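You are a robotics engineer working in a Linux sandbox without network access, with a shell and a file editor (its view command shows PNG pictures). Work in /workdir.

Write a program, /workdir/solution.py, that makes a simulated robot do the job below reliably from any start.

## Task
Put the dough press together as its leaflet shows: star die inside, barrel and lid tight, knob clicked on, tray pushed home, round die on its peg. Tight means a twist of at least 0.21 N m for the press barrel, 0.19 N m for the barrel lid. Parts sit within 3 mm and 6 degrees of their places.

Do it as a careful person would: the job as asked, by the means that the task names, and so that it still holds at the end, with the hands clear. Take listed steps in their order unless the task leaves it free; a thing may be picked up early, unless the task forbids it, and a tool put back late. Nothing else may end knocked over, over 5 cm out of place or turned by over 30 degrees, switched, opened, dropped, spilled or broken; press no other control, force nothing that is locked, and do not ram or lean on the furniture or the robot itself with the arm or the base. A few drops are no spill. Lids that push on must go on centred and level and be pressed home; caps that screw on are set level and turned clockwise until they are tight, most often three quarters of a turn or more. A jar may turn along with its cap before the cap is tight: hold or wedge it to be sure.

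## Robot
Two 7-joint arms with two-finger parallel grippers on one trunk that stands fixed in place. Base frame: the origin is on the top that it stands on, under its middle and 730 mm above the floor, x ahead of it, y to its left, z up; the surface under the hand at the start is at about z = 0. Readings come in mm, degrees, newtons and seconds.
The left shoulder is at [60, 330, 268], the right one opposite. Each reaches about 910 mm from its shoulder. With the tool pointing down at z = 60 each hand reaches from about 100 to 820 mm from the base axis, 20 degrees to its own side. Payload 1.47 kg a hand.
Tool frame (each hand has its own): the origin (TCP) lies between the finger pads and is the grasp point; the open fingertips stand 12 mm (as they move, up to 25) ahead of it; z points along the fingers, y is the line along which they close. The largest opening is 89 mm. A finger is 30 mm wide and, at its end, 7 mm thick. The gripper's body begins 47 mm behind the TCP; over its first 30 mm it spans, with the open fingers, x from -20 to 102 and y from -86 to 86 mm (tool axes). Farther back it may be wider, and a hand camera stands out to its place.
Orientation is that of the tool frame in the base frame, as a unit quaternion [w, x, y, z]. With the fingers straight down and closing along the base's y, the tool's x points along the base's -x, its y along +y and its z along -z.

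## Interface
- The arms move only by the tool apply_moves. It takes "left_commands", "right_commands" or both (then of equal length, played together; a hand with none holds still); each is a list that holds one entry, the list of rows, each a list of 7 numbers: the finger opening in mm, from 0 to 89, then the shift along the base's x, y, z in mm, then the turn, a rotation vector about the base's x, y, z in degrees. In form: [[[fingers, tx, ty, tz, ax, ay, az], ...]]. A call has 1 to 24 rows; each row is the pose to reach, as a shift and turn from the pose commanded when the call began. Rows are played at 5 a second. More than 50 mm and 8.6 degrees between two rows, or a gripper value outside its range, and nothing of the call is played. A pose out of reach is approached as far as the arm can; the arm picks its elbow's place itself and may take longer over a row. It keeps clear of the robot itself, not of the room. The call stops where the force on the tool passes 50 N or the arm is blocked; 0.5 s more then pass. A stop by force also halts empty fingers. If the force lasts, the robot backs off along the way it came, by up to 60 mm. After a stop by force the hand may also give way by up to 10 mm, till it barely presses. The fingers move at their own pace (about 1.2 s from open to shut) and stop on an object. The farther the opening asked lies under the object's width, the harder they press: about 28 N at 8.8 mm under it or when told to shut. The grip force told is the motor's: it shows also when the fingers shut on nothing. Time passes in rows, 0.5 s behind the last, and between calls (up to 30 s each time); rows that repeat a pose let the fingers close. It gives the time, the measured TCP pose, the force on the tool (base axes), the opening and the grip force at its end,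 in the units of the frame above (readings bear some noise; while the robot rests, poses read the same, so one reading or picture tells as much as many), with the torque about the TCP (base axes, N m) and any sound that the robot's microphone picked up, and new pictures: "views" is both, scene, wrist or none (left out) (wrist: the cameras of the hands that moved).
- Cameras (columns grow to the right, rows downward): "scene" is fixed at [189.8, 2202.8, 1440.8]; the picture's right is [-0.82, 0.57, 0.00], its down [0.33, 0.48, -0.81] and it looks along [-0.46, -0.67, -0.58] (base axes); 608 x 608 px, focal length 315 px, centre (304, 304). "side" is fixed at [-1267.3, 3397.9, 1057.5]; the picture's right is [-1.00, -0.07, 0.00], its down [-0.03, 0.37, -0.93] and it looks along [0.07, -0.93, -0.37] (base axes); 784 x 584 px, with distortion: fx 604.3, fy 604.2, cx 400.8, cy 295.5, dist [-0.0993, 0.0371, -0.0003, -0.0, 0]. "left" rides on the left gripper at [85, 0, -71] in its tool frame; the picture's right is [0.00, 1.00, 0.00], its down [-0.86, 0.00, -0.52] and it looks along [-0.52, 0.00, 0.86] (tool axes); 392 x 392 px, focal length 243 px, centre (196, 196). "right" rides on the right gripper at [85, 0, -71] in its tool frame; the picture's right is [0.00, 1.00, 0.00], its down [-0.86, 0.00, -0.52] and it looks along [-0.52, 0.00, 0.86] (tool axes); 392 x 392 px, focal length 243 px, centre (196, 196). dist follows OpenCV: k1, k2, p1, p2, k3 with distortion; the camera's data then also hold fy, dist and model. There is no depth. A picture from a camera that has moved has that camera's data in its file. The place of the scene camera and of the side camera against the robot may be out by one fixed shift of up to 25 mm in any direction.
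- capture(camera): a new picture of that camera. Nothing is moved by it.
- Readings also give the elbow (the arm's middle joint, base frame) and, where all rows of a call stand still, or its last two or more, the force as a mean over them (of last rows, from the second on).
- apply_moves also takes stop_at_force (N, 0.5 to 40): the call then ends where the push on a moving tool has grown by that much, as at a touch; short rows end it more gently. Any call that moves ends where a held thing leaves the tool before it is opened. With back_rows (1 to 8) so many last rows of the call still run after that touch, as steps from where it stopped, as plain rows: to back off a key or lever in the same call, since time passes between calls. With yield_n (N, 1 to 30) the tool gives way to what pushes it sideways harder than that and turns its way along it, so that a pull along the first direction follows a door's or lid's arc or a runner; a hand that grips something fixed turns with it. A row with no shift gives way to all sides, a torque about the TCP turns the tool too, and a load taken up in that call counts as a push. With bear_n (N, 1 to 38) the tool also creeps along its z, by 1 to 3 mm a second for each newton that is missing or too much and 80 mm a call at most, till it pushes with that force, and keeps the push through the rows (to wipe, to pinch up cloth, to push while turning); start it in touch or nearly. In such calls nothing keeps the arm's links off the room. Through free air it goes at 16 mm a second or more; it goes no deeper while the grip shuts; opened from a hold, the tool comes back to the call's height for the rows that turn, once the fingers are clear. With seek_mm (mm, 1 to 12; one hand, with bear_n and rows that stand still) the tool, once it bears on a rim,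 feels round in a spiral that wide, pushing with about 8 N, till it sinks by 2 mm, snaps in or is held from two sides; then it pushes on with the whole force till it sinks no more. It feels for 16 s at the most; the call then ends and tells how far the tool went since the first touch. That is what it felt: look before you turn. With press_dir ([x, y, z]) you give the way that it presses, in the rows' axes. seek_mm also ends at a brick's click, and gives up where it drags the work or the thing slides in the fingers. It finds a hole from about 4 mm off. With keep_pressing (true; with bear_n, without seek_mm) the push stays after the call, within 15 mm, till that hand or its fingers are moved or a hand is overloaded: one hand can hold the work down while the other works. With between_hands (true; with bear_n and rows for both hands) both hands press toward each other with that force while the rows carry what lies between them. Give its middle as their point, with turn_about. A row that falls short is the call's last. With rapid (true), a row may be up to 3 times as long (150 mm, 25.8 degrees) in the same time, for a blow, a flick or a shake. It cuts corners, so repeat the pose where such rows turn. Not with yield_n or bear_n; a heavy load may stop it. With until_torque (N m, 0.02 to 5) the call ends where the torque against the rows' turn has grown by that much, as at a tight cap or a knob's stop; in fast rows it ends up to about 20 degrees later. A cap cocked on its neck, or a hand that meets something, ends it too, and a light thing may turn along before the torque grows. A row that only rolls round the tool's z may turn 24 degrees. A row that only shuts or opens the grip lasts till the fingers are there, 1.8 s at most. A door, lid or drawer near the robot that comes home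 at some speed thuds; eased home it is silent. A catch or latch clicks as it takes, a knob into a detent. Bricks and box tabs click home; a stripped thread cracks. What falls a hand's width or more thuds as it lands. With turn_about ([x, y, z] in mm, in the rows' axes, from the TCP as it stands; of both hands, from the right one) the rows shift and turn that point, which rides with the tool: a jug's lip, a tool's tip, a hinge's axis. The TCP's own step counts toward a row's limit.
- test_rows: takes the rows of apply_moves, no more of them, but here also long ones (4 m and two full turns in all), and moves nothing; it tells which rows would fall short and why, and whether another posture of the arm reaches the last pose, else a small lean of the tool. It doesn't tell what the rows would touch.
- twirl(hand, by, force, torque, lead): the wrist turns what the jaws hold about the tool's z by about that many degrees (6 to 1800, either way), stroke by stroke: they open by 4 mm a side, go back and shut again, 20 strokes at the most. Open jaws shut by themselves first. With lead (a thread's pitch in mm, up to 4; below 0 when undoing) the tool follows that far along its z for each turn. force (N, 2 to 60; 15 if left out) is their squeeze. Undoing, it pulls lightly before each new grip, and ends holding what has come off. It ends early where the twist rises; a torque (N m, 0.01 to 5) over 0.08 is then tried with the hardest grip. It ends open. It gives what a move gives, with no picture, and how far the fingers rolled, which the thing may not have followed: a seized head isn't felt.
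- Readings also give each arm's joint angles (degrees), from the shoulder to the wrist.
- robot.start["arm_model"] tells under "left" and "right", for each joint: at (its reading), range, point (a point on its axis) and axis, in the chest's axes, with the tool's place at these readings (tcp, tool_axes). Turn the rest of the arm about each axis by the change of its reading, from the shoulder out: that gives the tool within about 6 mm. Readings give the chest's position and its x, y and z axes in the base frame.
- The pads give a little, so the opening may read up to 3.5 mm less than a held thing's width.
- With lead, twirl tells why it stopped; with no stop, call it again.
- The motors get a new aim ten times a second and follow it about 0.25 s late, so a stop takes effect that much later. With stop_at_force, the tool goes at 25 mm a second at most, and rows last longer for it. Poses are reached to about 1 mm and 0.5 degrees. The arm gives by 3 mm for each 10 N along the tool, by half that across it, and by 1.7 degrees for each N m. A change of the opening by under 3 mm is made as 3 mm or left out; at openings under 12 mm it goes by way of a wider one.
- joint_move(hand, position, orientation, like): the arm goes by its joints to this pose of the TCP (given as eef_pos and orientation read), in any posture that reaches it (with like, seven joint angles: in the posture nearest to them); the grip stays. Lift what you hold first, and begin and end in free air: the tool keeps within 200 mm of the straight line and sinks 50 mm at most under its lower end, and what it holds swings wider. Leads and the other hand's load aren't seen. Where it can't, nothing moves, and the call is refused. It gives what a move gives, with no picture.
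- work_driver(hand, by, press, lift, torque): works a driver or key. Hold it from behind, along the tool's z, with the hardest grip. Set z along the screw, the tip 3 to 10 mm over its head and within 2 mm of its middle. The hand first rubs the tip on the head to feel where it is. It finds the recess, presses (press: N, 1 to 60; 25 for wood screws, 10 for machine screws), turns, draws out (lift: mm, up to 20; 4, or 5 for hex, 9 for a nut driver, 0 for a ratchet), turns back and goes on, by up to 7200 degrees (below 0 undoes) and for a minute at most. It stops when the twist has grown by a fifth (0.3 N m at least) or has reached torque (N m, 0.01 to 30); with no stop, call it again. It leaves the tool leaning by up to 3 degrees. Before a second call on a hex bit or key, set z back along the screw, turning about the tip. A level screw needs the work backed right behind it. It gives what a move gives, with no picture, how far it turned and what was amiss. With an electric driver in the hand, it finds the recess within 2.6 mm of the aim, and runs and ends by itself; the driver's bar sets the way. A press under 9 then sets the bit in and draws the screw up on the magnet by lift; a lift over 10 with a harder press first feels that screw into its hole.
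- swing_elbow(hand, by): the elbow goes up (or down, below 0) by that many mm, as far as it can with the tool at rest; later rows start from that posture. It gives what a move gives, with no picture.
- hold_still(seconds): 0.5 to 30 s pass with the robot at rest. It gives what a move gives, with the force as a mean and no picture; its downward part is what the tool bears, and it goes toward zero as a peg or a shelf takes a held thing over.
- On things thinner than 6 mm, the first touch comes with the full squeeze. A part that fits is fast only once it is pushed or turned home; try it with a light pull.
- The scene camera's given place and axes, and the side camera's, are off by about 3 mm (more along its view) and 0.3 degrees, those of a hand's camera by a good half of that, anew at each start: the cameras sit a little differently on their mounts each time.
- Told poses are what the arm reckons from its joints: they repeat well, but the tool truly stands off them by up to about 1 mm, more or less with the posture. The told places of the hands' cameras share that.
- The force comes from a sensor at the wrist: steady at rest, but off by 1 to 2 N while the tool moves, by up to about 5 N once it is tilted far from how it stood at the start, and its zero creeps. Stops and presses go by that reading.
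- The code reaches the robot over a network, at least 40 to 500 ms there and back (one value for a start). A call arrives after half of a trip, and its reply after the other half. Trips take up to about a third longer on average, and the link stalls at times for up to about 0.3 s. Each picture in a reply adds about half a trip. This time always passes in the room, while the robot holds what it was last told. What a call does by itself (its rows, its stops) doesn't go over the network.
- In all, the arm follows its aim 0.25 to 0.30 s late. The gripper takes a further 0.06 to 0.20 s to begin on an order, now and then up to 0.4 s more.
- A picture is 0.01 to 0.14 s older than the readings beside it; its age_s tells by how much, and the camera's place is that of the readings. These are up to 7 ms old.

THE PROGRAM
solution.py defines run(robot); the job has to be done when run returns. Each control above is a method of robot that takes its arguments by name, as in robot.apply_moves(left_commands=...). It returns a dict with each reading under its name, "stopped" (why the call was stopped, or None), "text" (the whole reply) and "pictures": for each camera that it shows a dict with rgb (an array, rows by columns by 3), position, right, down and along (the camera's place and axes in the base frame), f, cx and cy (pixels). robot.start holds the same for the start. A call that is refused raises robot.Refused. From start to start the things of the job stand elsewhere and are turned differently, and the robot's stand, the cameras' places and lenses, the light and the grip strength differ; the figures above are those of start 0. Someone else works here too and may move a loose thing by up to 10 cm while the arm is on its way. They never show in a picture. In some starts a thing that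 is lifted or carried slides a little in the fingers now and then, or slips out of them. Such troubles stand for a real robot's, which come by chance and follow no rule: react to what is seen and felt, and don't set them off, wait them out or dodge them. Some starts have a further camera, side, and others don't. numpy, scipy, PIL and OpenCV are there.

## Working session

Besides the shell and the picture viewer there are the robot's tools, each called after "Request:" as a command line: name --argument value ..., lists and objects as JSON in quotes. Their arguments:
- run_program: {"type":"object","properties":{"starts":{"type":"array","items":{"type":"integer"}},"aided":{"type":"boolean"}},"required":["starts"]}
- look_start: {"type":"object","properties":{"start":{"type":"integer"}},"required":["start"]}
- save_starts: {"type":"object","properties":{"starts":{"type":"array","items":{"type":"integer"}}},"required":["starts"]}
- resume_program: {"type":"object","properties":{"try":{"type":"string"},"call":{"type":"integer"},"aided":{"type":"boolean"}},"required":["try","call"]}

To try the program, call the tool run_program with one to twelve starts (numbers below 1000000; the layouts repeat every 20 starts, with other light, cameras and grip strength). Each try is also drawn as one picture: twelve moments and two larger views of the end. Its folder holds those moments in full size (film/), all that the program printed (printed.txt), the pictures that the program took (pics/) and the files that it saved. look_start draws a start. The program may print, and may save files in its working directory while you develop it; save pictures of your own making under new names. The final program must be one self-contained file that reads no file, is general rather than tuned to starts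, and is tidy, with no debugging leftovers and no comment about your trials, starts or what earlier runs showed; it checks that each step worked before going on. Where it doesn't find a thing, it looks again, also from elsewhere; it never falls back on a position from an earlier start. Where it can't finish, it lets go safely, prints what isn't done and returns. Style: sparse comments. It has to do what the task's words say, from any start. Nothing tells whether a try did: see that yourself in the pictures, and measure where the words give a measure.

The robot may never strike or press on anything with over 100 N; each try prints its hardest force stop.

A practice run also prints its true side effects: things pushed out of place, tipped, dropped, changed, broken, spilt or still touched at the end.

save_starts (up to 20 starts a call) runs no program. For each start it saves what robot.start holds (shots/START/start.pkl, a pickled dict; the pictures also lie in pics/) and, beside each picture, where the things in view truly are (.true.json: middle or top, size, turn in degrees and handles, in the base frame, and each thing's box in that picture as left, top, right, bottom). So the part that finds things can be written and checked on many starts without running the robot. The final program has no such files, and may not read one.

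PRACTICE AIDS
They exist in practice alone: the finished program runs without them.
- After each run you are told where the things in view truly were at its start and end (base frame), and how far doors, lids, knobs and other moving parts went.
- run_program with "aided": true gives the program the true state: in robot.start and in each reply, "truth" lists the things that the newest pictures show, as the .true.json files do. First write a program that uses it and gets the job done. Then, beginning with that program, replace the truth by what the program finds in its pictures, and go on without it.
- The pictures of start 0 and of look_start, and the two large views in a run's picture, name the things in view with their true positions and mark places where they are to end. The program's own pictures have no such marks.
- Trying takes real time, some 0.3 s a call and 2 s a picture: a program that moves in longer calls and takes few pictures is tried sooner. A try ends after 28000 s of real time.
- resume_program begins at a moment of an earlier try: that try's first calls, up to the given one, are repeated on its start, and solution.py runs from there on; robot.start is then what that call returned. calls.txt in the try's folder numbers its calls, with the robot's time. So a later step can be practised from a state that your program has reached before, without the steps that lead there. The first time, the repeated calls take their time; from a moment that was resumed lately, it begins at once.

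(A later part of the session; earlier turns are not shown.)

```bash
cd /workdir; cat dev/p8_job.py
```

```text
# The job

# Heights of the fingertips over a round part's foot as it is put in place
TIPS = {STAR_DIE: [4.5], BARREL: [62, 80], PLUNGER: [92], LID: [3], KNOB: [4], ROUND_DIE: [2.5]}
# Where the tray's middle is along its rails as it is set on the plate, and how far its ends are from the middle
MOUTH, TRAY_END = -120.0, 56.0
# How far from its place a part's top may be felt
LEEWAY = 2.2


def seating_grasps(name):
    """Grasps for putting the part in place: from above, or across the tray with the fingertips over the rails."""
    width = PARTS[name].width
    if name != TRAY:
        return [tips_at(height * Z, turn(Z, yaw) @ DOWN, width, 3 * k)
                for k, height in enumerate(TIPS[name]) for yaw in YAWS]
    grasps = []
    for end, x, lean, roll in itertools.product((0, 180), (-44, -33, -22), (-10, 0, 10, 20, 30), (0, 180)):
        tips = turn(Z, end) @ [x, 0, 11 + 15 * abs(np.sin(np.radians(lean)))]
        grasps.append(tips_at(tips, turn(Z, end) @ turn(Y, -lean) @ DOWN @ turn(Z, roll), width))
    return grasps


class Job(Hands):
    def __init__(self, robot):
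        super().__init__(robot)
        self.to_take_off = set()

    def foot(self, hand):
        """The pose of the held part in the stand's frame."""
        return self.bench.stand.inverse() * self.pose(hand) * self.load[hand].held

    def seating_plan(self, hand, load):
        """How best to bring the load to its seat: its pose at the end, a posture to begin from, and the cost."""
        if load.name == TRAY:
            return self.sliding_plan(hand, load)
        seat, grasp = SEATS[load.name], load.held.inverse()
        places = [self.bench.stand * seat.pose(yaw) for yaw in YAWS]
        poses = [place * grasp for place in places]
        balls = hand_balls(max(load.width + 14, 30))
        things = self.tool_gap(poses, balls[balls[:, 2] < -15], [load.name])
        lift = seat.entry + 35 - seat.z
        lift -= min(0, self.headroom(poses, self.tool_balls(hand, load), lift).min())
        best, q, cost = self.cheapest(hand, [[pose.shifted(lift * Z), pose] for pose in poses], crowding(things))
        return places[best], q, cost

    def sliding_plan(self, hand, load):
        """The tray is slid in as far as the gripper has room, if it can be till the plate bears it."""
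        grasp, stops = load.held.inverse(), np.linspace(MOUTH, SEATS[TRAY].x, 34)
        yaw = 180 * (grasp.at(tip_reach(load.width) * Z)[0] > 0)
        places = [self.bench.stand * upright(x, 0, yaw, PLATE_TOP) for x in stops]
        poses = [place * grasp for place in places]
        balls = hand_balls(load.width + 14)
        balls[balls[:, 2] < -30, 3] += 2.5
        room = np.minimum.accumulate(self.tool_gap(poses, balls, [TRAY]))
        last = max(int((room > 0.5).sum()) - 1, 0)
        q, cost = self.descents(hand, poses[:1], load.width, [TRAY], load)
        cost = cost[0] + self.postures(hand, [[poses[0], poses[last]]])[1][0] / 2
        cost += (len(stops) - last) / 8 + max(0, -72 - stops[last]) + BARRED * (stops[last] < -79)
        return places[last], q[0], cost

    def seating_cost(self, name, hand, grasp):
        return self.seating_plan(hand, Load(name, grasp.inverse(), grasp.width, upright()))[2]

    def uses(self, name):
        """A few (hand, grasp) pairs by which the part can be put in place."""
        grasps, pairs = seating_grasps(name), []
        grasps = grasps if name == TRAY else grasps[::len(grasps) // 8]
        for hand in HANDS:
            costs = [self.seating_cost(name, hand, grasp) for grasp in grasps]
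            pairs += [(hand, grasps[k]) for k in np.argsort(costs)[:8] if costs[k] < BARRED]
        return pairs

    def fetch(self, name):
        """Find the part, set it right if need be, take it and bring it to the press. Returns the hand and its goal."""
        for _ in range(8):
            try:
                pose = self.locate(name)
                grounds = [0] if name == TRAY else self.bench.grounds(pose.p)
                if pose.tilt > 3 or np.abs(pose.p[2] - grounds).min() > 3:
                    raise Awkward(f"the {name} does not stand on its foot")
                hand = self.pick(name, seating_grasps(name), partial(self.seating_cost, name))
            except Awkward:
                self.straighten(name, self.uses(name))
                continue
            if hand:
                place, q, cost = self.seating_plan(hand, self.load[hand])
                if cost < BARRED:
                    self.travel(hand, q)
                    self.check_hold(hand)
                    return hand, place
                self.set_down(hand, self.uses(name))
        raise Trouble(f"the {name} could not be taken")

    def surround(self, name, height):
        """Bring open fingers round a part that rests so high over its place. Returns the hand."""
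        grasp = seating_grasps(name)[0]
        load = Load(name, grasp.inverse(), grasp.width, upright())
        hand, place, q, cost = min(((hand, *self.seating_plan(hand, load)) for hand in HANDS), key=lambda plan: plan[3])
        if cost >= BARRED:
            raise Blocked(f"there was no way to the {name}")
        self.travel(hand, q, grasp.opening + 2)
        self.go(hand, (place * grasp).shifted((height + 45) * Z))
        self.touch(hand, (place * grasp).shifted(height * Z), 8, 5)
        return hand

    def lower(self, name):
        """Have a round part rest on its seat. Returns the hand, whose fingers stand open round it."""
        seat = SEATS[name]
        off = (self.bench.stand * seat.pose()).inverse() * self.locate(name)
        if norm(off.p[:2]) < 5 and abs(off.p[2]) < seat.slack + 3 and off.tilt < 8 and name not in self.to_take_off:
            return self.surround(name, max(off.p[2], 0))
        hand, place = self.fetch(name)
        load = self.load[hand]
        for feeling_round in (False, True) * 2:
            if feeling_round:
                self.play(hand, np.zeros((3, 6)), bear_n=8, seek_mm=5)
                self.go(hand, self.aim[hand].shifted(2 * Z))
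            else:
                self.go(hand, (place * load.held.inverse()).shifted((seat.entry + 18 - seat.z) * Z))
            self.touch(hand, self.aim[hand].shifted((seat.z - 12 - self.foot(hand).p[2]) * Z))
            self.check_hold(hand)
            tips_on_neck = name == STAR_DIE and self.pose(hand).p[2] - tip_reach(load.width) < NECK_TOP + 1
            if self.foot(hand).p[2] < seat.z + seat.slack or tips_on_neck:
                self.let_go(hand, place)
                return hand
        raise Trouble(f"the {name} did not go down into its place")

    def feel(self, hand, top, R, opening):
        """Touch down with the fingertips on this point of the stand's frame. Returns how far over it they stopped."""
        goal = tips_at(self.bench.stand.at(top), R, opening)
        self.go(hand, Pose(np.r_[self.aim[hand].p[:2], goal.p[2] + 22], self.aim[hand].R))
        self.grip(hand, opening)
        self.go(hand, goal.shifted(18 * Z))
        self.touch(hand, goal.shifted(-6 * Z), step=1.5)
        return self.pose(hand).p[2] - goal.p[2]

    def standing_out(self, hand, name):
        """How far a round part's top stands over its place."""
        seat, axes = SEATS[name], self.aim[hand].R
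        R = turn(Z, heading(axes[:, 1]) - 90) @ DOWN
        return self.feel(hand, seat.pose().at(PARTS[name].height * Z), R, seat.feeler)

    def conclude(self, hand, name, fault):
        """Take the hand away, and count the part as fitted unless there is a fault."""
        self.go(hand, self.aim[hand].shifted(25 * Z))
        self.bench.parts[name] = self.bench.stand * SEATS[name].pose()
        if fault:
            self.rise(hand)
            self.bench.forget(name, self.pose(hand).p)
            self.to_take_off |= {name} - {BARREL, LID}
            raise Trouble(f"the {name} {fault}")
        self.bench.fitted.add(name)

    def drop_in(self, name):
        hand = self.lower(name)
        self.conclude(hand, name, abs(self.standing_out(hand, name)) > LEEWAY and "does not sit in its place")

    def twirl(self, hand, by, **options):
        text = self.call("twirl", hand=hand, by=by, force=15, lead=float(np.copysign(3, by)), **options)["text"]
        self.aimed(hand)
        self.opening[hand] = self.width(hand)
        return text

    def screw_on(self, name):
        hand = self.lower(name)
        grasp, opening = self.aim[hand], self.opening[hand]
        tight = any("rose to the torque" in self.twirl(hand, 1100, torque=0.35) for _ in range(2))
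        height = self.standing_out(hand, name)
        fault = abs(height) > LEEWAY or not tight
        if fault:
            self.go(hand, self.aim[hand].shifted(5 * Z))
            self.grip(hand, opening)
            self.touch(hand, grasp.shifted(-3 * Z))
            self.unscrew(hand, name, height)
        self.conclude(hand, name, fault and "did not screw down tight")

    def unscrew(self, hand, name, height):
        """Undo a part that stands so high over its place between the open fingers, and set it aside if it comes off."""
        held = self.pose(hand).inverse() * self.bench.stand * SEATS[name].pose().shifted(height * Z)
        if "still held" in self.twirl(hand, -1500):
            self.grip(hand, PARTS[name].width - GRIP)
            self.load[hand] = Load(name, held, self.width(hand), upright())
            self.bench.forget(name)
            raise Trouble(f"the {name} had to be taken off again")

    def click_on(self, name):
        hand, clicked = self.lower(name), False
        height = self.standing_out(hand, name)
        for force in (33, 36, 40):
            if not clicked and -3 < height < 6:
                clicked = "snap" in self.line(hand, self.aim[hand].shifted(-30 * Z), 1.5, stop_at_force=force)["text"]
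                height = self.standing_out(hand, name)
        self.conclude(hand, name, abs(height) > (3.0 if clicked else 1.2) and "did not click on")

    def push_home(self, x):
        """Push the tray, its middle now at x, to its stop. Returns the hand and whether the tray is home."""
        stand, home, balls, options = self.bench.stand, SEATS[TRAY].x, hand_balls(0), []
        rim = SEATS[TRAY].pose().at([-TRAY_END, 0, PARTS[TRAY].height])

        def behind(x, lean, roll):
            R = turn(Y, -lean) @ DOWN @ turn(Z, roll)
            corner = FINGERTIPS[np.argmax(FINGERTIPS @ R[0])] @ R.T
            return stand * tips_at(np.array([x - TRAY_END - corner[0], 0, 30 - corner[2]]), R, 0)

        for first, last, roll in itertools.product((-10, 0, 10, 20), (8, 16, 25), range(0, 360, 45)):
            poses = [behind(*step, roll) for step in np.linspace([x - 9, first], [home, last], 6)]
            feeling = tips_at(stand.at(rim), poses[-1].R, 0)
            room = self.tool_gap(poses + [feeling], balls[balls[:, 2] < -15], [TRAY]).min()
            cost = crowding(room) + abs(last - first) / 15 + 2 * (roll % 90 > 0) + 2 * (roll % 180 > 0)
            options.append((cost, poses[0], poses[-1]))
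        extra, starts, ends = zip(*sorted(options, key=lambda option: option[0])[:30])
        plans = []
        for hand in HANDS:
            q, cost = self.descents(hand, starts, 0, [TRAY])
            cost += extra + self.postures(hand, list(zip(starts, ends)))[1] + 3 * (hand in self.parked)
            plans += zip(cost, itertools.repeat(hand), q, starts, ends)
        cost, hand, q, start, end = min(plans, key=lambda plan: plan[0])
        if cost >= BARRED:
            raise Trouble("there was no room to push the tray home")
        self.travel(hand, q, 0)
        self.go(hand, start.shifted(30 * Z))
        if self.touch(hand, start, step=4):
            return hand, False
        self.touch(hand, end.shifted(6 * stand.R[:, 0]), 8, 3)
        tips = (stand.inverse() * self.pose(hand)).at(FINGERTIPS + tip_reach(0) * Z)
        short = home - TRAY_END - tips[:, 0].max()
        self.go(hand, self.aim[hand].shifted(-4 * stand.R[:, 0]))
        return hand, -4 < short < 2.8 and abs(self.feel(hand, rim, end.R, 0)) < 2.5

    def between_rails(self, hand):
        """Lower the tray's front onto the plate; where it lands on a rail, try a little to either side."""
        for side in (0, 1.5, -1.5, 0, 3, -3):
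            self.go(hand, self.aim[hand].shifted((PLATE_TOP + 14 - self.foot(hand).p[2]) * Z))
            front = max(self.foot(hand).at([TRAY_END * X, -TRAY_END * X]), key=lambda end: end[0])
            self.go(hand, self.aim[hand].shifted((side - front[1]) * self.bench.stand.R[:, 1]))
            self.line(hand, self.aim[hand].shifted(-18 * Z), 1.5, stop_at_force=4)
            if self.foot(hand).p[2] < PLATE_TOP + 3.5:
                return
        raise Trouble("the tray did not go down between its rails")

    def start_tray(self):
        """Fetch the tray, set its front on the plate and slide it between the rails. Returns how far along it is."""
        (hand, place), stand = self.fetch(TRAY), self.bench.stand
        way = stand.R[:, 0]
        reach = (place.p - stand.p) @ way
        mouth = (place * self.load[hand].held.inverse()).shifted((MOUTH - reach) * way)
        self.go(hand, mouth.shifted(24 * Z))
        self.check_hold(hand)
        self.between_rails(hand)
        self.touch(hand, self.aim[hand].shifted((reach - MOUTH) * way + Z), 8, 3)
        x = self.foot(hand).p[0]
        if x < min(reach - 5, -80):
            raise Trouble("the tray caught on its rails")
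        self.let_go(hand, stand * upright(x, 0, 0, PLATE_TOP))
        self.go(hand, self.aim[hand].backed(35))
        return x

    def slide_in(self, name):
        pose = self.bench.stand.inverse() * self.locate(name)
        x, y, z = pose.p - PLATE_TOP * Z
        on_rails = x > -86 and abs(y) < 4 and abs(z) < 3 and pose.tilt < 4 and abs(pose.R[1, 0]) < 0.1
        hand, home = self.push_home(x if on_rails else self.start_tray())
        self.conclude(hand, name, not home and "is not home")

    def recover(self, name):
        """After trouble: put down what is held, look for the part anew, and plan a little differently from now on."""
        self.whim += 2
        self.call("hold_still", seconds=2.0)
        for hand in HANDS:
            self.aimed(hand)
        for hand, load in list(self.load.items()):
            if load:
                self.set_down(hand)
                self.bench.forget(load.name, self.pose(hand).p)
        self.bench.forget(name)

    def fit(self, name):
        steps = {BARREL: self.screw_on, LID: self.screw_on, KNOB: self.click_on, TRAY: self.slide_in}
        troubles, self.whim, self.shunned = [], 0.0, []
        while len(troubles) < 12 and sum(isinstance(trouble, Missing) for trouble in troubles) < 2:
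            try:
                if troubles:
                    self.recover(name)
                return steps.get(name, self.drop_in)(name)
            except Trouble as trouble:
                troubles.append(trouble)
        raise troubles[-1]

    def withdraw(self):
        """Leave nothing in the hands, and take them out of the way."""
        for hand in HANDS:
            for _ in range(3):
                try:
                    self.aimed(hand)
                    if self.load[hand]:
                        self.put_away(hand)
                    self.park(hand, self.joints(other(hand)))
                    break
                except Trouble:
                    self.whim += 2

    def put_away(self, hand):
        try:
            self.set_down(hand)
        except Trouble:
            if self.load[hand]:
                self.touch(hand, self.aim[hand].shifted(-self.aim[hand].p[2] * Z), step=4)
                self.let_go(hand, self.pose(hand) * self.load[hand].held)


def run(robot):
    job = Job(robot)
    try:
        job.survey()
        for name in STEPS:
            job.fit(name)
    except Trouble as trouble:
        undone = ", ".join(name for name in STEPS if name not in job.bench.fitted)
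        print(f"Stopped, as {trouble}. Not fitted: {undone}.")
    job.withdraw()
```

```bash
cd /workdir; ls runs/036_start1003 runs/036_start1003/pics 2>/dev/null | head -30; ls runs | tail -15; cat dev/dbg.py | head -80; cat build.sh exp.sh; ls dev; cat dev/p4_motion.py | sed -n 1,200p
```

```text
runs/036_start1003:
calls.txt
film
film.png
pics
printed.txt
solution.py

runs/036_start1003/pics:
000_left.json
000_left.png
000_right.json
000_right.png
000_scene.json
000_scene.png
000_side.json
000_side.png
002_left.json
002_left.png
004_right.json
004_right.png
010_left.json
010_left.png
015_right.json
015_right.png
019_right.json
019_right.png
023_right.json
023_right.png
031_left.json
035_start117
035_start118
035_start119
035_start120
035_start99
036_start1000
036_start1001
036_start1002
036_start1003
036_start1004
036_start1005
036_start1006
036_start1007
036_start1008
036_start1009


import pickle as _pk, time as _time
np.set_printoptions(suppress=True,linewidth=200,precision=1)
_print=print; _LOG=open('log.txt','w')
def print(*a,**k):
    _print(*a,file=_LOG,flush=True)
    if str(a[0]).startswith('Stopped'): _print(*a)
SHOTS=[]; TRUTH={}; NCALL=[0]
class _Robot:
    def __init__(s,r): s.r=r; s.start=r.start; s.Refused=r.Refused; s.job=None
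    def __getattr__(s,control):
        def f(**a):
            import sys
            self=s.job
            fr=sys._getframe(2); names=[]
            while fr and len(names)<5 and fr.f_code.co_name not in('run','<module>'):
                if fr.f_code.co_name not in('play','<genexpr>','<lambda>','look','line','w','call','joint_move'): names.append(fr.f_code.co_name)
                fr=fr.f_back
            where='<'.join(names)
            try: r=getattr(s.r,control)(**a)
            except s.Refused as e:
                print('REFUSED',where,e); raise
            self.state.update(r); NCALL[0]+=1
            if r.get('truth'): TRUTH.update({o['name']:o for o in r['truth']})
            h=a.get('hand') or a.get('camera') or ('left' if 'left_commands' in a else 'right' if 'right_commands' in a else None)
            if control=='capture':
                L=self.load[h]
                SHOTS.append(dict(r['pictures'][h],hand=h,tag=where,pose=(self.pose(h).p,self.pose(h).R),st={k:v for k,v in self.state.items() if k not in('pictures','arm_model','text')},
                  fix=self.fix[h] and (self.fix[h].p,self.fix[h].R),load=L and (L.name,L.held.p,L.held.R),truth=r.get('truth'),call=NCALL[0],
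                  leaflet=self.bench.leaflet and (self.bench.leaflet.p,self.bench.leaflet.R),
                  stand=self.bench.stand and (self.bench.stand.p,self.bench.stand.R),parts={n:(p.p,p.R) for n,p in self.bench.parts.items()}))
                note=''
                if L and r.get('truth'):
                    n=L.name; T=self.pose(h); P=T*L.held
                    for o in r['truth']:
                        if o['name']==n: note=f" HELD {n} off(tool) {(np.array(o['centre'])-P.at(PARTS[n].middle))@T.R} tilt {o['tilt']} vs {P.tilt:.0f}"
                print(f'{NCALL[0]} shot{len(SHOTS)-1} {h} {where}'+note)
            elif control=='hold_still':
                if 'heard' in r['text']: print('heard while still',[l for l in r['text'].split('\n') if 'heard' in l])
            elif h:
                known=('clock','left_','right_','chest','head pan','left joints','right joints','hardest press','stops so far')
                extra=[l for l in r['text'].split('\n') if not l.startswith(known)]
                opt={k:v for k,v in a.items() if k not in('hand','position','orientation','like') and 'commands' not in k}
                P=self.pose(h)
                print(f"{NCALL[0]} t{r['clock']} {h[0]} {where} {opt or ''} p{P.p} tilt{np.degrees(np.arccos(np.clip(-P.R[2,2],-1,1))):.1f} F{np.array(r[h+'_force'])} M{r[h+'_moment']} w{self.width(h)}/{r[h+'_finger_force']} q{self.joints(h).round().astype(int).tolist()}"+(f" like-err{np.abs(self.joints(h)-a['like']).max():.0f}" if 'like' in a else '')+(' !! '+' | '.join(extra) if extra else ''))
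            return r
        return f
_init=Mover.__init__
def _i(self,robot):
    robot=_Robot(robot); robot.job=self; _init(self,robot)
Mover.__init__=_i
_ti=Trouble.__init__
def _t(self,*a): _ti(self,*a); print('TROUBLE',type(self).__name__,*a)
Trouble.__init__=_t
def _wrap(cls,name,show):
    f=getattr(cls,name)
    def w(self,*a,**k):
        t=_time.process_time(); r=f(self,*a,**k); m=show(self,a,r)
        if m is not None: print(name.upper(),m,f'cpu{_time.process_time()-t:.1f}')
        return r
    setattr(cls,name,w)
def _cmp(self,n):
    p=self.bench.parts.get(n); o=TRUTH.get(n)
    return f"{n} {p and p.at(PARTS[n].middle)} tilt {p and round(p.tilt)} truth {o and (o['centre'],o['tilt'])}"
_wrap(Job,'feel',lambda s,a,r:f'{r:.1f}')
_wrap(Job,'push_home',lambda s,a,r:f'from {a[0]:.1f} {r[1]}')
_wrap(Job,'foot',lambda s,a,r:f'{s.load[a[0]].name} {r.p}')
_wrap(Job,'examine',lambda s,a,r:_cmp(s,a[0]))
_wrap(Job,'choose',lambda s,a,r:_cmp(s,a[0])+f' {r[0]} n{len(a[1])}')
_wrap(Job,'route',lambda s,a,r:'none' if not r else f'{len(r)}' if len(r)>1 else None)
_wrap(Job,'meeting',lambda s,a,r:f'{r[0].p}')
_wrap(Job,'survey',lambda s,a,r:f'{s.bench.stand.p} {heading(s.bench.stand.R[:,0]):.2f} leaflet {s.bench.leaflet and s.bench.leaflet.p} {s.doubt}')
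_fs=fit_slide
def fit_slide(*a):
    r=_fs(*a); print('SLIDE',r); return r
def _save():
    _pk.dump(SHOTS,open('shots.pkl','wb'))
_run=run
def run(robot):
#!/bin/bash
cd /workdir
if [ "$1" = final ]; then cat dev/p[0-9]_*.py > solution.py; else cat dev/p[0-9]_*.py dev/dbg.py > solution.py; fi
python3 -m py_compile solution.py && wc -l solution.py
#!/bin/bash
# exp.sh FILE : program + debug + an experiment that redefines _run
cd /workdir; cat dev/p[0-9]_*.py dev/dbg.py dev/$1 > solution.py; python3 -m py_compile solution.py && echo ok
common.py
cover.py
data.pkl
dbg.py
drops.pkl
e1.py
e2.py
e3.py
ed.py
endcheck.py
exam.py
feas.py
g1.txt
g2.txt
geo.py
grid.py
grid2.py
kin0.py
lib0.py
mkdata.py
mont.py
old
p0_head.py
p1_shapes.py
p2_vision.py
p3_arm.py
p4_motion.py
p5_find.py
p6_look.py
p7_hands.py
p8_job.py
refit.py
rep.py
repro.py
shots.py
spots.py
t.py
t1.py
t10.py
t11.py
t12.py
t13.py
t14.py
t15.py
t16.py
t17.py
t18.py
t19.py
t2.py
t20.py
t21.py
t22.py
t23.py
t3.py
t4.py
t5.py
t6.py
t7.py
t8.py
t9.py
t_meet.py
t_mv.py
why.py
why2.py
why3.py
x1.py
x2.py
x3.py
x4.py
x5.py
x6.py
x7.py
x8.py


# Motion

SWIVELS = (0.0, 25.0, -25.0, 55.0, -55.0)
LIFTS = np.array([0.0, 8, 20, 35, 55, 80, 110, 135, 165, 200])
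ROOM = 22.0
# Costs from here on mean that a move can't be made
BARRED = 100.0


@dataclass
class Load:
    """A held part: its pose in the tool frame, its width there, how it can rest, and what fit_slide read at first."""
    name: str
    held: Pose
    width: float
    rest: Pose
    sag: float = None


def other(hand):
    return HANDS[hand == "left"]


def between(ours, theirs):
    """Room between two arms' balls, for many postures of the first."""
    return (norm(ours[:, :, None] - theirs) - RADII[:, None] - RADII).min((1, 2)) - 20


def placed(poses, balls, lift):
    return np.array([pose.at(balls[:, :3]) for pose in poses]) + np.reshape(lift, (-1, 1, 1)) * Z


def crowding(gap):
    """The cost of working with so little room round the gripper."""
    return np.maximum(0, 30 - gap) ** 2 / 40 + BARRED * (gap < 1.5)


class Mover:
    """Both arms: readings, clearance-checked joint moves and straight moves."""

    def __init__(self, robot):
        self.robot, self.bench = robot, Bench()
        self.state = dict(robot.start)
        self.arms = {h: Arm(robot.start, h) for h in HANDS}
        self.aim = {h: self.pose(h) for h in HANDS}
        self.opening = {h: min(89.0, self.width(h)) for h in HANDS}
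        self.load = {h: None for h in HANDS}
        self.fix = {h: None for h in HANDS}
        self.parked = set()
        self.random = np.random.default_rng(0)
        self.whim, self.shunned = 0.0, []
        self.last_posture = {h: self.joints(h) for h in HANDS}

    def call(self, control, **arguments):
        try:
            reply = getattr(self.robot, control)(**arguments)
        except self.robot.Refused as refusal:
            raise Refusal(f"{control} was refused: {refusal}") from None
        self.state.update(reply)
        for hand, load in self.load.items():
            if load and self.width(hand) < load.width - 7:
                self.load[hand] = None
                self.bench.forget(load.name, self.pose(hand).p)
                raise Trouble(f"the {load.name} slipped out of the fingers")
        if "left the tool" in (reply["stopped"] or ""):
            self.call("hold_still", seconds=1.5)
        return reply

    def pose(self, hand):
        w, x, y, z = self.state[hand + "_orientation"]
        return Pose(np.array(self.state[hand + "_eef_pos"], float), Rotation.from_quat([x, y, z, w]).as_matrix())

    def joints(self, hand):
        return np.array(self.state[hand + "_joint angles"], float)

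    def width(self, hand):
        return float(self.state[hand + "_grip_width"])

    def aimed(self, hand, goal=None):
        """Rows count from the commanded pose, so keep track of it."""
        now = self.pose(hand)
        near = goal is not None and norm(goal.p - now.p) < 2.5 and norm(rotvec(goal.R @ now.R.T)) < 1.5
        self.aim[hand] = goal if near else now

    def play(self, hand, rows, **options):
        aim, last = self.aim[hand], rows[-1]
        commands = [[float(v) for v in (self.opening[hand], *row)] for row in rows]
        reply = self.call("apply_moves", **{hand + "_commands": [commands]}, **options)
        free = not reply["stopped"] and set(options) <= {"stop_at_force"}
        self.aimed(hand, Pose(aim.p + last[:3], turn(last[3:], 1) @ aim.R) if free else None)
        return reply

    def grip(self, hand, opening):
        self.opening[hand] = float(np.clip(opening, 0, 89))
        self.play(hand, np.zeros((2, 6)))

    def line(self, hand, goal, step, **options):
        """Straight move; returns the last reply."""
        for _ in range(20):
            now = self.aim[hand]
            way = np.r_[goal.p - now.p, rotvec(goal.R @ now.R.T)]
            count = int(np.ceil(max(norm(way[:3]) / step, norm(way[3:]) / 6, 1)))
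            rows = [way * (k + 1) / count for k in range(min(count, 23))]
            reply = self.play(hand, rows + rows[-1:], **options)
            if reply["stopped"] or len(rows) == count:
                return reply
        raise Trouble(f"the {hand} hand made no headway")

    def go(self, hand, goal, step=25.0):
        for _ in range(3):
            stopped = self.line(hand, goal, step)["stopped"]
            if stopped:
                raise Trouble(f"the {hand} hand was {stopped}")
            if norm(self.pose(hand).p - goal.p) < 3:
                return
        self.fall_short(hand)

    def touch(self, hand, goal, force=5.0, step=2.0):
        """Move toward the goal till something is in the way twice at one place. Returns whether anything was."""
        last = np.inf
        for _ in range(6):
            reply = self.line(hand, goal, step, stop_at_force=force)
            left = norm(self.pose(hand).p - goal.p)
            if "out of reach" in reply["text"] and left > 5:
                self.fall_short(hand)
            if not reply["stopped"] or left > last - 0.8:
                break
            last = left
        return bool(reply["stopped"]) or left > 5

    def fall_short(self, hand):
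        self.shunned.append((hand, self.last_posture[hand]))
        raise Trouble(f"the {hand} hand did not get there")

    def look(self, hand):
        self.call("hold_still", seconds=0.5)
        picture = self.call("capture", camera=hand)["pictures"][hand]
        return View(picture, self.pose(hand), self.width(hand), self.fix[hand], self.bench.screens())

    def headroom(self, poses, balls, lift=0.0):
        """Spare height of the gripper at many poses over the loose parts, even if shifted or lost on the press."""
        centres, floor = placed(poses, balls, lift), 25.0
        for name in set(PARTS) - self.bench.fitted - {load.name for load in self.load.values() if load}:
            pose, top = self.bench.parts.get(name), PARTS[name].height
            if pose is not None:
                away = norm((centres - pose.at(PARTS[name].middle))[..., :2]) - balls[:, 3]
                top = pose.at(PARTS[name].points)[:, 2].max() - np.maximum(0, away - 130)
            elif name in self.bench.tumbled:
                seat = self.bench.stand * SEATS[name].pose()
                away = norm((centres - seat.p)[..., :2]) - balls[:, 3]
                top += np.clip(seat.p[2] + 70 - away, 0, seat.p[2] + 7)
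            floor = np.maximum(floor, top)
        return (centres[..., 2] - balls[:, 3] - floor - 30).min(1)

    def tool_balls(self, hand, load=None):
        load = load or self.load[hand]
        if load is None:
            return hand_balls(self.width(hand))
        points = load.held.at(PARTS[load.name].points)
        return np.vstack([hand_balls(load.width), np.c_[points, np.full(len(points), 3.0)]])

    def tool_gap(self, poses, balls, skip=(), lift=0.0):
        """Room between the gripper at many poses and the things on and round the table."""
        centres = placed(poses, balls, lift)
        gap = np.minimum(self.bench.room_distance(centres), self.bench.clutter_distance(centres, skip))
        gap, tips = (gap - balls[:, 3]).min(1), placed(poses, OPEN_TIPS, lift)
        for foot in (arm.foot for arm in self.arms.values()):
            gap = np.min([gap, (rod_distance(centres, foot, foot + 260 * Z, 75) - balls[:, 3]).min(1),
                          rod_distance(tips, foot, foot + 100 * Z, 90).min(1)], 0)
        return gap

    def lifts(self, poses, balls, least=0.0):
        """How far to lift from each of these poses so as to be in the clear."""
        lifts = LIFTS[LIFTS >= least]
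        merit = [np.minimum(self.tool_gap(poses, balls, lift=lift), ROOM + 4) - 0.02 * lift
                 + 10 * np.minimum(self.headroom(poses, balls, lift), 0) for lift in lifts]
        return lifts[np.argmax(merit, 0)]

    def arm_gap(self, hand, q):
        """Room between the arm and the room, itself and both pedestals, at many postures."""
        centres = self.arms[hand].balls(q)
        gap = (self.bench.room_distance(centres) - RADII)[:, (LINK > 0) & (LINK < 7)].min(1)
        forearm = (LINK > 3) & (LINK < 7)
        low = centres[:, forearm]
        gap = np.minimum(gap, (np.minimum(self.bench.clutter_distance(low), low[..., 2]) - RADII[forearm]).min(1))
        a, b = np.nonzero((LINK[:, None] - LINK >= 3) & (LINK[:, None] >= 5) & ~((LINK[:, None] == 7) & (LINK == 4)))
        gap = np.minimum(gap, (norm(centres[:, a] - centres[:, b]) - RADII[a] - RADII[b]).min(1) + 10)

        def from_column(foot, bottom, top, radius):
            return (rod_distance(centres, foot + bottom * Z, foot + top * Z, radius) - RADII)[:, LINK > 3].min(1)

        # The other shoulder is best given its whole swing, but at a pinch only the room that it takes when parked
        theirs = self.arms[other(hand)]
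        parked = np.minimum(from_column(theirs.foot + 60 * theirs.inward * Y, 267, 330, 85), ROOM + 3)
        return np.min([gap, from_column(self.arms[hand].foot, 0, 200, 52), from_column(theirs.foot, 0, 200, 55),
                       np.maximum(from_column(theirs.foot, 267, 330, 150), parked)], 0)

    def postures(self, hand, tracks):
```

View /workdir/v/a.png

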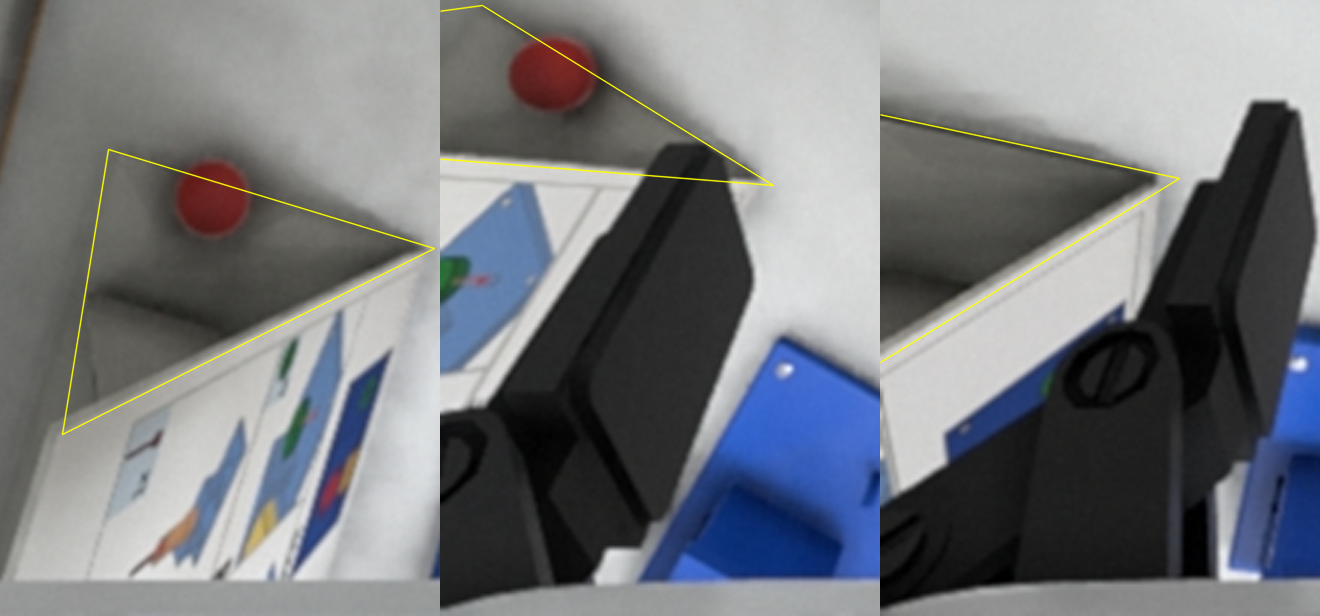

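```bash
cd /workdir; sed -n 200,366p dev/p4_motion.py; cat dev/p5_find.py
```

```text
    def postures(self, hand, tracks):
        """For tracks of equally many poses: the best first posture of each, and the cost of following it."""
        arm, count = self.arms[hand], len(tracks)
        p = np.tile([[pose.p for pose in track] for track in tracks], (len(SWIVELS), 1, 1))
        R = np.tile([[pose.R for pose in track] for track in tracks], (len(SWIVELS), 1, 1, 1))
        q, cost, first = arm.seed(p[:, 0], np.repeat(SWIVELS, count)), np.zeros(len(p)), None
        for k in range(p.shape[1]):
            last = q
            q, reached = arm.solve(p[:, k], R[:, k], q, 10 if k else 25)
            gap = self.arm_gap(hand, q)
            cramp = np.maximum(0, 70 - gap) ** 2 / 600 + BARRED * (~reached | (gap < 8))
            cost = np.maximum(cost, arm.strain(q) + cramp)
            if k:
                cost += BARRED * (np.abs(q - last).max(1) > 70)
            else:
                first = q
        cost += np.abs(first - self.joints(hand)).max(1) / 150 + min(self.whim, 8) * self.random.random(len(cost))
        for side, posture in self.shunned:
            cost += BARRED * (side == hand) * (np.abs(first - posture).max(1) < 12)
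        best = cost.reshape(-1, count).argmin(0) * count + np.arange(count)
        return first[best], cost[best]

    def cheapest(self, hand, tracks, extra=0.0):
        """Index, first posture and cost of the track that suits this arm best."""
        q, cost = self.postures(hand, tracks)
        best = int(np.argmin(cost + extra))
        return best, q[best], (cost + extra)[best]

    def path_gap(self, hand, q):
        poses, balls = [Pose(*pose) for pose in zip(*self.arms[hand].tool(q))], self.tool_balls(hand)
        theirs = self.arms[other(hand)].balls(self.joints(other(hand)))[0]
        return np.min([self.tool_gap(poses, balls), self.headroom(poses, balls) + ROOM + 5, self.arm_gap(hand, q),
                       between(self.arms[hand].balls(q), theirs)], 0)

    def route(self, hand, goal, room, gain):
        """The corners of a clear way through joint space: straight, over the top, or where two random trees meet.

        From a tight spot at either end the way has to gain so many mm of room for each degree."""
        arm, ends = self.arms[hand], np.array([self.joints(hand), goal])
        spare = self.path_gap(hand, ends) - 3

        def reach(a, b):
            q = np.linspace(a, b, int(np.abs(a - b).max() / 3) + 2)
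            needed = np.minimum(room, (spare + gain * np.abs(q[:, None] - ends).max(2)).min(1))
            blocked = self.path_gap(hand, q) < needed
            return q[max(blocked.argmax() - 2, 0)] if blocked.any() else b

        def grow(tree, aim):
            way = min(tree, key=lambda way: norm(way[-1] - aim))
            tree.append(way + [reach(way[-1], aim)])
            return tree[-1][-1]

        def pruned(way):
            k = next(k for k in range(len(way) - 1, 0, -1) if k == 1 or reach(way[0], way[k]) is way[k])
            return [way[k]] + (pruned(way[k:]) if k < len(way) - 1 else [])

        p, R = arm.tool(ends)
        raised = [arm.solve(p + lift * Z, R, ends)[0] for lift in (30, 60, 120, 200)]
        for way in [[ends[0], goal]] + [[ends[0], *pair, goal] for pair in raised]:
            if all(reach(a, b) is b for a, b in zip(way, way[1:])):
                return pruned(way)
        trees = [[ends[0]]], [[goal]]
        for k in range(300):
            aim = ends[0] + self.random.random() * (goal - ends[0]) + self.random.normal(0, 12 + k / 8, 7)
            tip = grow(trees[k % 2], np.clip(np.clip(aim, *COMFORT), arm.low + 10, arm.high - 10))
            if grow(trees[1 - k % 2], tip) is tip:
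                return pruned(trees[0][-1] + trees[1][-1][-2::-1])
        return None

    def joint_move(self, hand, q):
        p, R = (a[0] for a in self.arms[hand].tool(q))
        x, y, z, w = Rotation.from_matrix(R).as_quat()
        stopped = self.call("joint_move", hand=hand, position=p.tolist(),
                            orientation=[float(v) for v in (w, x, y, z)], like=q.tolist())["stopped"]
        self.aimed(hand, None if stopped else Pose(p, R))
        return stopped

    def leg(self, hand, q, halvings=3):
        """One joint move; where it is refused, two shorter ones; where it is stopped, back again."""
        start = self.joints(hand)
        try:
            stopped = self.joint_move(hand, q)
        except Refusal:
            if not halvings:
                raise
            self.leg(hand, (start + q) / 2, halvings - 1)
            return self.leg(hand, q, halvings - 1)
        if stopped:
            self.joint_move(hand, start)
            raise Trouble(f"the {hand} arm was {stopped}")

    def legs(self, hand, goal):
        """Short steps to this posture. None may swing a load's tilt wide, or the arm would take a way of its own."""
        start = self.joints(hand)
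        for count in itertools.count(int((np.abs(goal - start) / [45, 45, 45, 45, 60, 60, 200]).max()) + 1):
            q = np.linspace(start, goal, 2 * count + 1)
            ups = self.arms[hand].tool(q)[1][:, 2]
            arcs = ups[:-2:2] + ups[2::2]
            if not self.load[hand] or norm(ups[1::2] - arcs / norm(arcs)[:, None]).max() < 0.06:
                return q[2::2]

    def follow(self, hand, goal):
        """Go to this posture; where that can't be done, later plans keep away from it."""
        try:
            way = self.route(hand, goal, ROOM, 0.7) or self.route(hand, goal, ROOM / 2, 0.08)
            if not way:
                raise Blocked(f"there was no clear way for the {hand} arm")
            self.parked.discard(hand)
            self.last_posture[hand] = goal
            for corner in way:
                for q in self.legs(hand, corner):
                    self.leg(hand, q)
        except (Blocked, Refusal):
            self.shunned.append((hand, goal))
            raise

    def rise(self, hand):
        """Lift straight up into the clear, as far as the arm has room; a load under the deck is drawn out first."""
        load, stand = self.load[hand], self.bench.stand
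        if load:
            tool = stand.inverse() * self.aim[hand]
            x, y, z = (tool * load.held).at(PARTS[load.name].points).T
            side, under = np.sign(tool.p[0]), x[(np.abs(x - 3) < 41) & (np.abs(y) < 46) & (z < DECK_TOP - 10)]
            if len(under):
                out = 46 * side - under[np.argmin(side * under)]
                self.touch(hand, self.aim[hand].shifted(out * stand.R[:, 0]), 12, 4)
        start, count = self.aim[hand], len(LIFTS)
        q, reached = self.arms[hand].solve(start.p + LIFTS[:, None] * Z, np.array([start.R] * count),
                                           [self.joints(hand)] * count)
        gap = self.arm_gap(hand, q)
        most = LIFTS[np.logical_and.accumulate(reached & (gap > min(gap[0], ROOM) - 8))].max(initial=0)
        lift = min(self.lifts([start], self.tool_balls(hand))[0], most)
        stopped = lift > 0 and self.line(hand, start.shifted(lift * Z), 20)["stopped"]
        if stopped:
            raise Trouble(f"the {hand} hand was {stopped}")

    def park(self, hand, posture):
        """Fold the arm away on its own side, clear of the other arm's way to this posture and of its work there."""
        busy = self.arms[other(hand)].balls(np.linspace(self.joints(other(hand)), posture, 6))
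        busy = [*busy, *(busy[-1] + lift * Z * (LINK > 2)[:, None] for lift in (-140, -70, 60))]
        options = np.array([(a, b, 0, d, 0, 180 - d - b - tilt, 0) for a in (40, 20, 0, -15, -35)
                            for b in (-45, -30) for d in (110, 125) for tilt in (0, 20)], float)
        options[:, 6] = np.clip(self.joints(hand)[6], -120, 120)
        options = np.vstack([self.joints(hand), options])
        ours = self.arms[hand].balls(options)
        room = np.min([between(ours, theirs) for theirs in busy], 0)
        if hand in self.parked and room[0] > min(40, room.max() - 10):
            return
        self.rise(hand)
        p = self.arms[hand].tool(options)[0]
        merit = 10 * np.minimum(np.minimum(self.path_gap(hand, options), room), 45) \
            + np.minimum(np.abs(p[:, 1]), 450) - 0.5 * p[:, 0]
        self.follow(hand, options[1 + np.argmax(merit[1:])])
        self.parked.add(hand)

    def travel(self, hand, posture, opening=None):
        self.rise(hand)
        if opening is not None and opening < self.opening[hand]:
            self.grip(hand, opening)
        try:
            self.park(other(hand), posture)
        except Blocked:
            self.park(hand, self.joints(other(hand)))
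            self.park(other(hand), posture)
        self.follow(hand, posture)
        if opening is not None and opening > self.opening[hand]:
            self.grip(hand, opening)


# Finding things

def nudge(values):
    return Pose(np.asarray(values[:3], float), Rotation.from_rotvec(np.radians(values[3:6])).as_matrix())


def part_misfit(view, outline, part, pose):
    """A flat part's side may be too dark to show, so its outline may lie anywhere across that side."""
    whole = view.misfit(outline, part.at(pose))
    if part.face is None:
        return whole
    face = pose.at(part.face if pose.R[2, 2] > 0 else 2 * part.middle - part.face)
    face = view.misfit(outline, [face])
    return np.where(whole > 0, whole, np.where(face < 0, face, 0.1 * whole))


def blob_misfit(sights, part, pose):
    """Misfit of the outlines in (view, blob) pairs; where another colour borders one, it may hide the part."""
    misfits = []
    for view, blob in sights:
        some = slice(None, None, max(1, len(blob.outline) // 80))
        misfit = part_misfit(view, blob.outline[some], part, pose) - 0.2
        misfits.append(np.where(blob.beside[some] & (misfit < 0), 0.3 * misfit, misfit))
    return np.concatenate(misfits)


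def bare_share(view, part, pose):
    """How much of the part's silhouette lacks its colour."""
    own = view.mask(part.colour)
    shown = view.paint(part.at(pose)) & ~view.blind & (own | ~view.screened)
    lacking = shown & ~own
    return (lacking.sum() - 0.5 * (lacking & view.coloured).sum()) / (shown.sum() + 20)


def fit_pose(sights, part, guess, freedoms):
    """Fit the first so many of x, y, yaw, z and the two tilts. Returns the pose and its misfit in mm."""
    middle = guess.at(part.middle)

    def moved(values):
        x, y, yaw, z, roll, pitch = np.r_[values, np.zeros(6 - freedoms)]
        return nudge([*(middle + [x, y, z]), roll, pitch, yaw]) * guess.shifted(-middle)

    fit = least_squares(lambda x: np.r_[blob_misfit(sights, part, moved(x)), 0.03 * x], np.zeros(freedoms),
                        loss="soft_l1", f_scale=0.5, max_nfev=25, method="dogbox")
    pose = moved(fit.x)
    error = np.sqrt(np.minimum(fit.fun[:-freedoms] ** 2, 36).mean()) * np.mean([v.scale(middle) for v, _ in sights])
    return pose, error + 10 * max(0.0, np.mean([bare_share(v, part, pose) for v, _ in sights]) - 0.4)


def fit_resting(sights, name, rest, middle, freedoms):
    """Fit the part in this resting pose, turned any way about the vertical."""
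    part = PARTS[name]
    yaws = range(0, 360, 20) if name == TRAY or 1 < rest.tilt < 179 else [0]
    guesses = [upright(*middle[:2], yaw, middle[2] - rest.at(part.middle)[2]) * rest for yaw in yaws]
    costs = np.array([np.abs(blob_misfit(sights, part, guess)).mean() for guess in guesses])
    best = int(np.argmin(costs))
    tries = {best, (best + len(yaws) // 2) % len(yaws)}
    return min((fit_pose(sights, part, guesses[k], freedoms) for k in tries), key=lambda fit: fit[1])


def crossing(sights):
    """The point nearest to the lines of sight to these blobs, and how far they miss it."""
    across = [np.eye(3) - np.outer(*[view.ray(blob.centre)] * 2) for view, blob in sights]
    eyes = [view.camera.p for view, _ in sights]
    point = np.linalg.solve(sum(across) + 1e-6 * np.eye(3), sum(a @ eye for a, eye in zip(across, eyes)))
    return point, max(norm(a @ (point - eye)) for a, eye in zip(across, eyes))


def right_way_up(views, part, pose):
    """A lid or tray has the same outline both ways up; tell them by whether the face in view is the open one."""
    flipped = pose * Pose(2 * part.middle, turn(Y, 180))
    outward = np.sign(part.cavity[0, 0, 2] - 1)
    facing = [(outward * p.R[:, 2] @ (view.camera.p - p.p) / norm(view.camera.p - p.p), view, p, q)
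              for view in views for p, q in ((pose, flipped), (flipped, pose))]
    facing.sort(key=lambda f: -f[0])
    contrasts = []
    for cosine, view, open_up, _ in facing:
        if cosine > facing[0][0] - 0.15 and open_up is facing[0][2]:
            value, own = (view.sample(image, open_up.at(part.cavity)) for image in (view.value, view.mask(part.colour)))
            contrasts += list((1 - value.min(1) / np.maximum(value.max(1), 1))[own[:, :3].max(1) > 0.5])
    return facing[0][2] if not contrasts or np.median(contrasts) > 0.16 else facing[0][3]


def by_socket(views, pose):
    """The knob's outline tells little of how it is turned, but its socket shows as a dark spot."""
    part = PARTS[KNOB]
    middle = pose.at(part.middle)
    turns = np.array([turn(Z, yaw) @ turn(Y, tilt) for tilt in range(60, 181, 6) for yaw in range(0, 360, 6)])
    rings = middle + np.einsum("nab,rkb->rnka", turns, np.array([lathe((r, 0))[::5] for r in (2, 9)]) - part.middle)
    darkness = 0
    for view in views:
        inner, outer = np.percentile(view.sample(view.value, rings), 25, 2)
        facing = turns[:, :, 2] @ (middle - view.camera.p) / norm(middle - view.camera.p)
        seen = (facing > 0.2) & (view.sample(view.mask(part.colour), rings[1]).mean(1) > 0.7)
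        darkness += seen * np.maximum(0.85 - inner / np.maximum(outer, 1), 0)
    R = turns[darkness.argmax()] if darkness.max() > 0.08 else pose.R if 60 < pose.tilt < 130 else np.eye(3)
    return Pose(middle - R @ part.middle, R)


def fit_anywhere(sights, name, bench):
    """The pose of a part that may lie any way up and on anything, from two views or more; and its misfit in mm."""
    def ranked(fits):
        fits = [(pose, error + 3 * (not bench.possible(name, pose))) for pose, error in fits]
        return sorted(fits, key=lambda fit: fit[1])

    part, middle = PARTS[name], crossing(sights)[0]
    backs = (0, 30, 60, 90) if name == TRAY else (0,)
    seats = [bench.stand * SEATS[name].pose().shifted(-back * X) for back in backs]
    fits = ranked([fit_resting(sights, name, rest, middle, 4) for rest in resting_poses(name)]
                  + [fit_pose(sights, part, seat, 4) for seat in seats])
    askew = ranked(fit_pose(sights, part, pose, 6) for pose, _ in fits[:3])[0]
    level = askew[1] > 0.7 * fits[0][1] - 0.1 or norm(askew[0].R[2] - fits[0][0].R[2]) < 0.08
    pose, error = fits[0] if level else askew
    views = [view for view, _ in sights]
    if name == KNOB:
        pose = by_socket(views, pose)
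    elif part.cavity is not None:
        pose = fit_pose(sights, part, right_way_up(views, part, pose), 4 if level else 6)[0]
    elif part.height < 15 and pose.tilt > 90:
        pose = pose * Pose(2 * part.middle, turn(Y, 180))
    sunk = min((ground - part.lowest(pose) for ground in bench.grounds(pose.at(part.middle))), key=abs)
    return pose.shifted(sunk * Z * (abs(sunk) < (6 if level and name == LID else 2.5))), error


def fit_slide(view, part, guess):
    """How far a held part hangs below its guessed pose, or None where the view doesn't show it there."""
    points = np.vstack([np.empty((0, 2))] + [blob.outline[::2] for blob in view.blobs(part.colour)])
    if len(points) < 30:
        return None
    slides = np.arange(-12.0, 15.0, 0.5)
    misfits = np.array([part_misfit(view, points, part, guess.shifted(-s * Z)) for s in slides])
    hits = np.exp(-(misfits / 1.5) ** 2).sum(1)
    peak = np.abs(slides - slides[hits.argmax()]) < 3
    weights = np.maximum(hits - 0.7 * hits.max() - 0.3 * np.median(hits), 0) * peak
    slide = weights @ slides / max(weights.sum(), 1e-9)
    return slide if hits.max() > 12 and bare_share(view, part, guess.shifted(-slide * Z)) < 0.55 else None


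def stand_blob(view):
    pixel = view.camera.p[2] / view.f
    blobs = [b for b in view.blobs("blue") if len(b.outline) > 150 and b.area * pixel ** 2 > 14000]
    return max(blobs, key=lambda b: b.area, default=None)


def fit_stand(view, guess=None):
    """The stand's pose as this view shows it, or None."""
    blob = stand_blob(view)
    if blob is None:
        return None
    if guess is None:
        guess = upright(*(view.on_level(blob.centre, 40)[:2] + [10, 30]))
    outline = blob.outline[::2]
    x = np.r_[guess.p[:2], heading(guess.R[:, 0]), 0, 0]
    for loss in ("soft_l1", "cauchy"):
        fit = least_squares(lambda x: np.r_[view.misfit(outline, [upright(*x[:4]).at(p) for p in STAND]) - x[4],
                                            x[3] / 2, x[4]], x, loss=loss, f_scale=0.5, max_nfev=30)
        x = fit.x
    return upright(*x[:4]) if np.mean(np.abs(fit.fun) < 0.8) > 0.6 else None


def calibrate(views, stand):
    """From several views of the stand: its pose, and how each camera truly sits on its hand."""
    outlines = [stand_blob(view).outline[::3] for _, view in views]

    def misfit(x):
        fixes = dict(zip(HANDS, x[3:17].reshape(2, 7)))
        residuals = [f / [2, 2, 4, 0.2, 0.2, 0.2, 1.0] * 0.3 for f in fixes.values()] + [x[17:] * 0.3 / 0.4]
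        for (hand, view), outline, play in zip(views, outlines, x[17:].reshape(-1, 3)):
            pieces = [upright(*x[:3]).at(p) + play for p in STAND]
            residuals.append(0.3 * (view.misfit(outline, pieces, view.told * nudge(fixes[hand])) - fixes[hand][6]))
        return np.concatenate(residuals)

    x = np.r_[stand.p[:2], heading(stand.R[:, 0]), np.zeros(14 + 3 * len(views))]
    x = least_squares(misfit, x, loss="soft_l1", f_scale=0.3, max_nfev=15).x
    return upright(*x[:3]), {hand: nudge(f) for hand, f in zip(HANDS, x[3:17].reshape(2, 7))}


def fit_leaflet(view, stand):
    """The leaflet's pose, from the blue plan printed near its foot, and the misfit in mm."""
    best = None, np.inf
    for blob in view.blobs("blue"):
        spot = view.on_level(blob.centre, 45)
        if blob.hidden > 0.15 or blob.area < 250 or not 100 < spot[0] - stand.p[0] < 300:
            continue
        outline = blob.outline[cv2.convexHull(blob.outline.astype(np.float32), returnPoints=False)[:, 0]]
        fit = least_squares(lambda x: view.misfit(outline, [upright(*x).at(LEAFLET_PLAN)]), spot[:2] + [-26, 100],
                            loss="soft_l1")
        error = np.abs(fit.fun).mean() * norm(spot - view.camera.p) / view.f
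        if error < min(best[1], 4):
            best = upright(*fit.x), error
    return best
```

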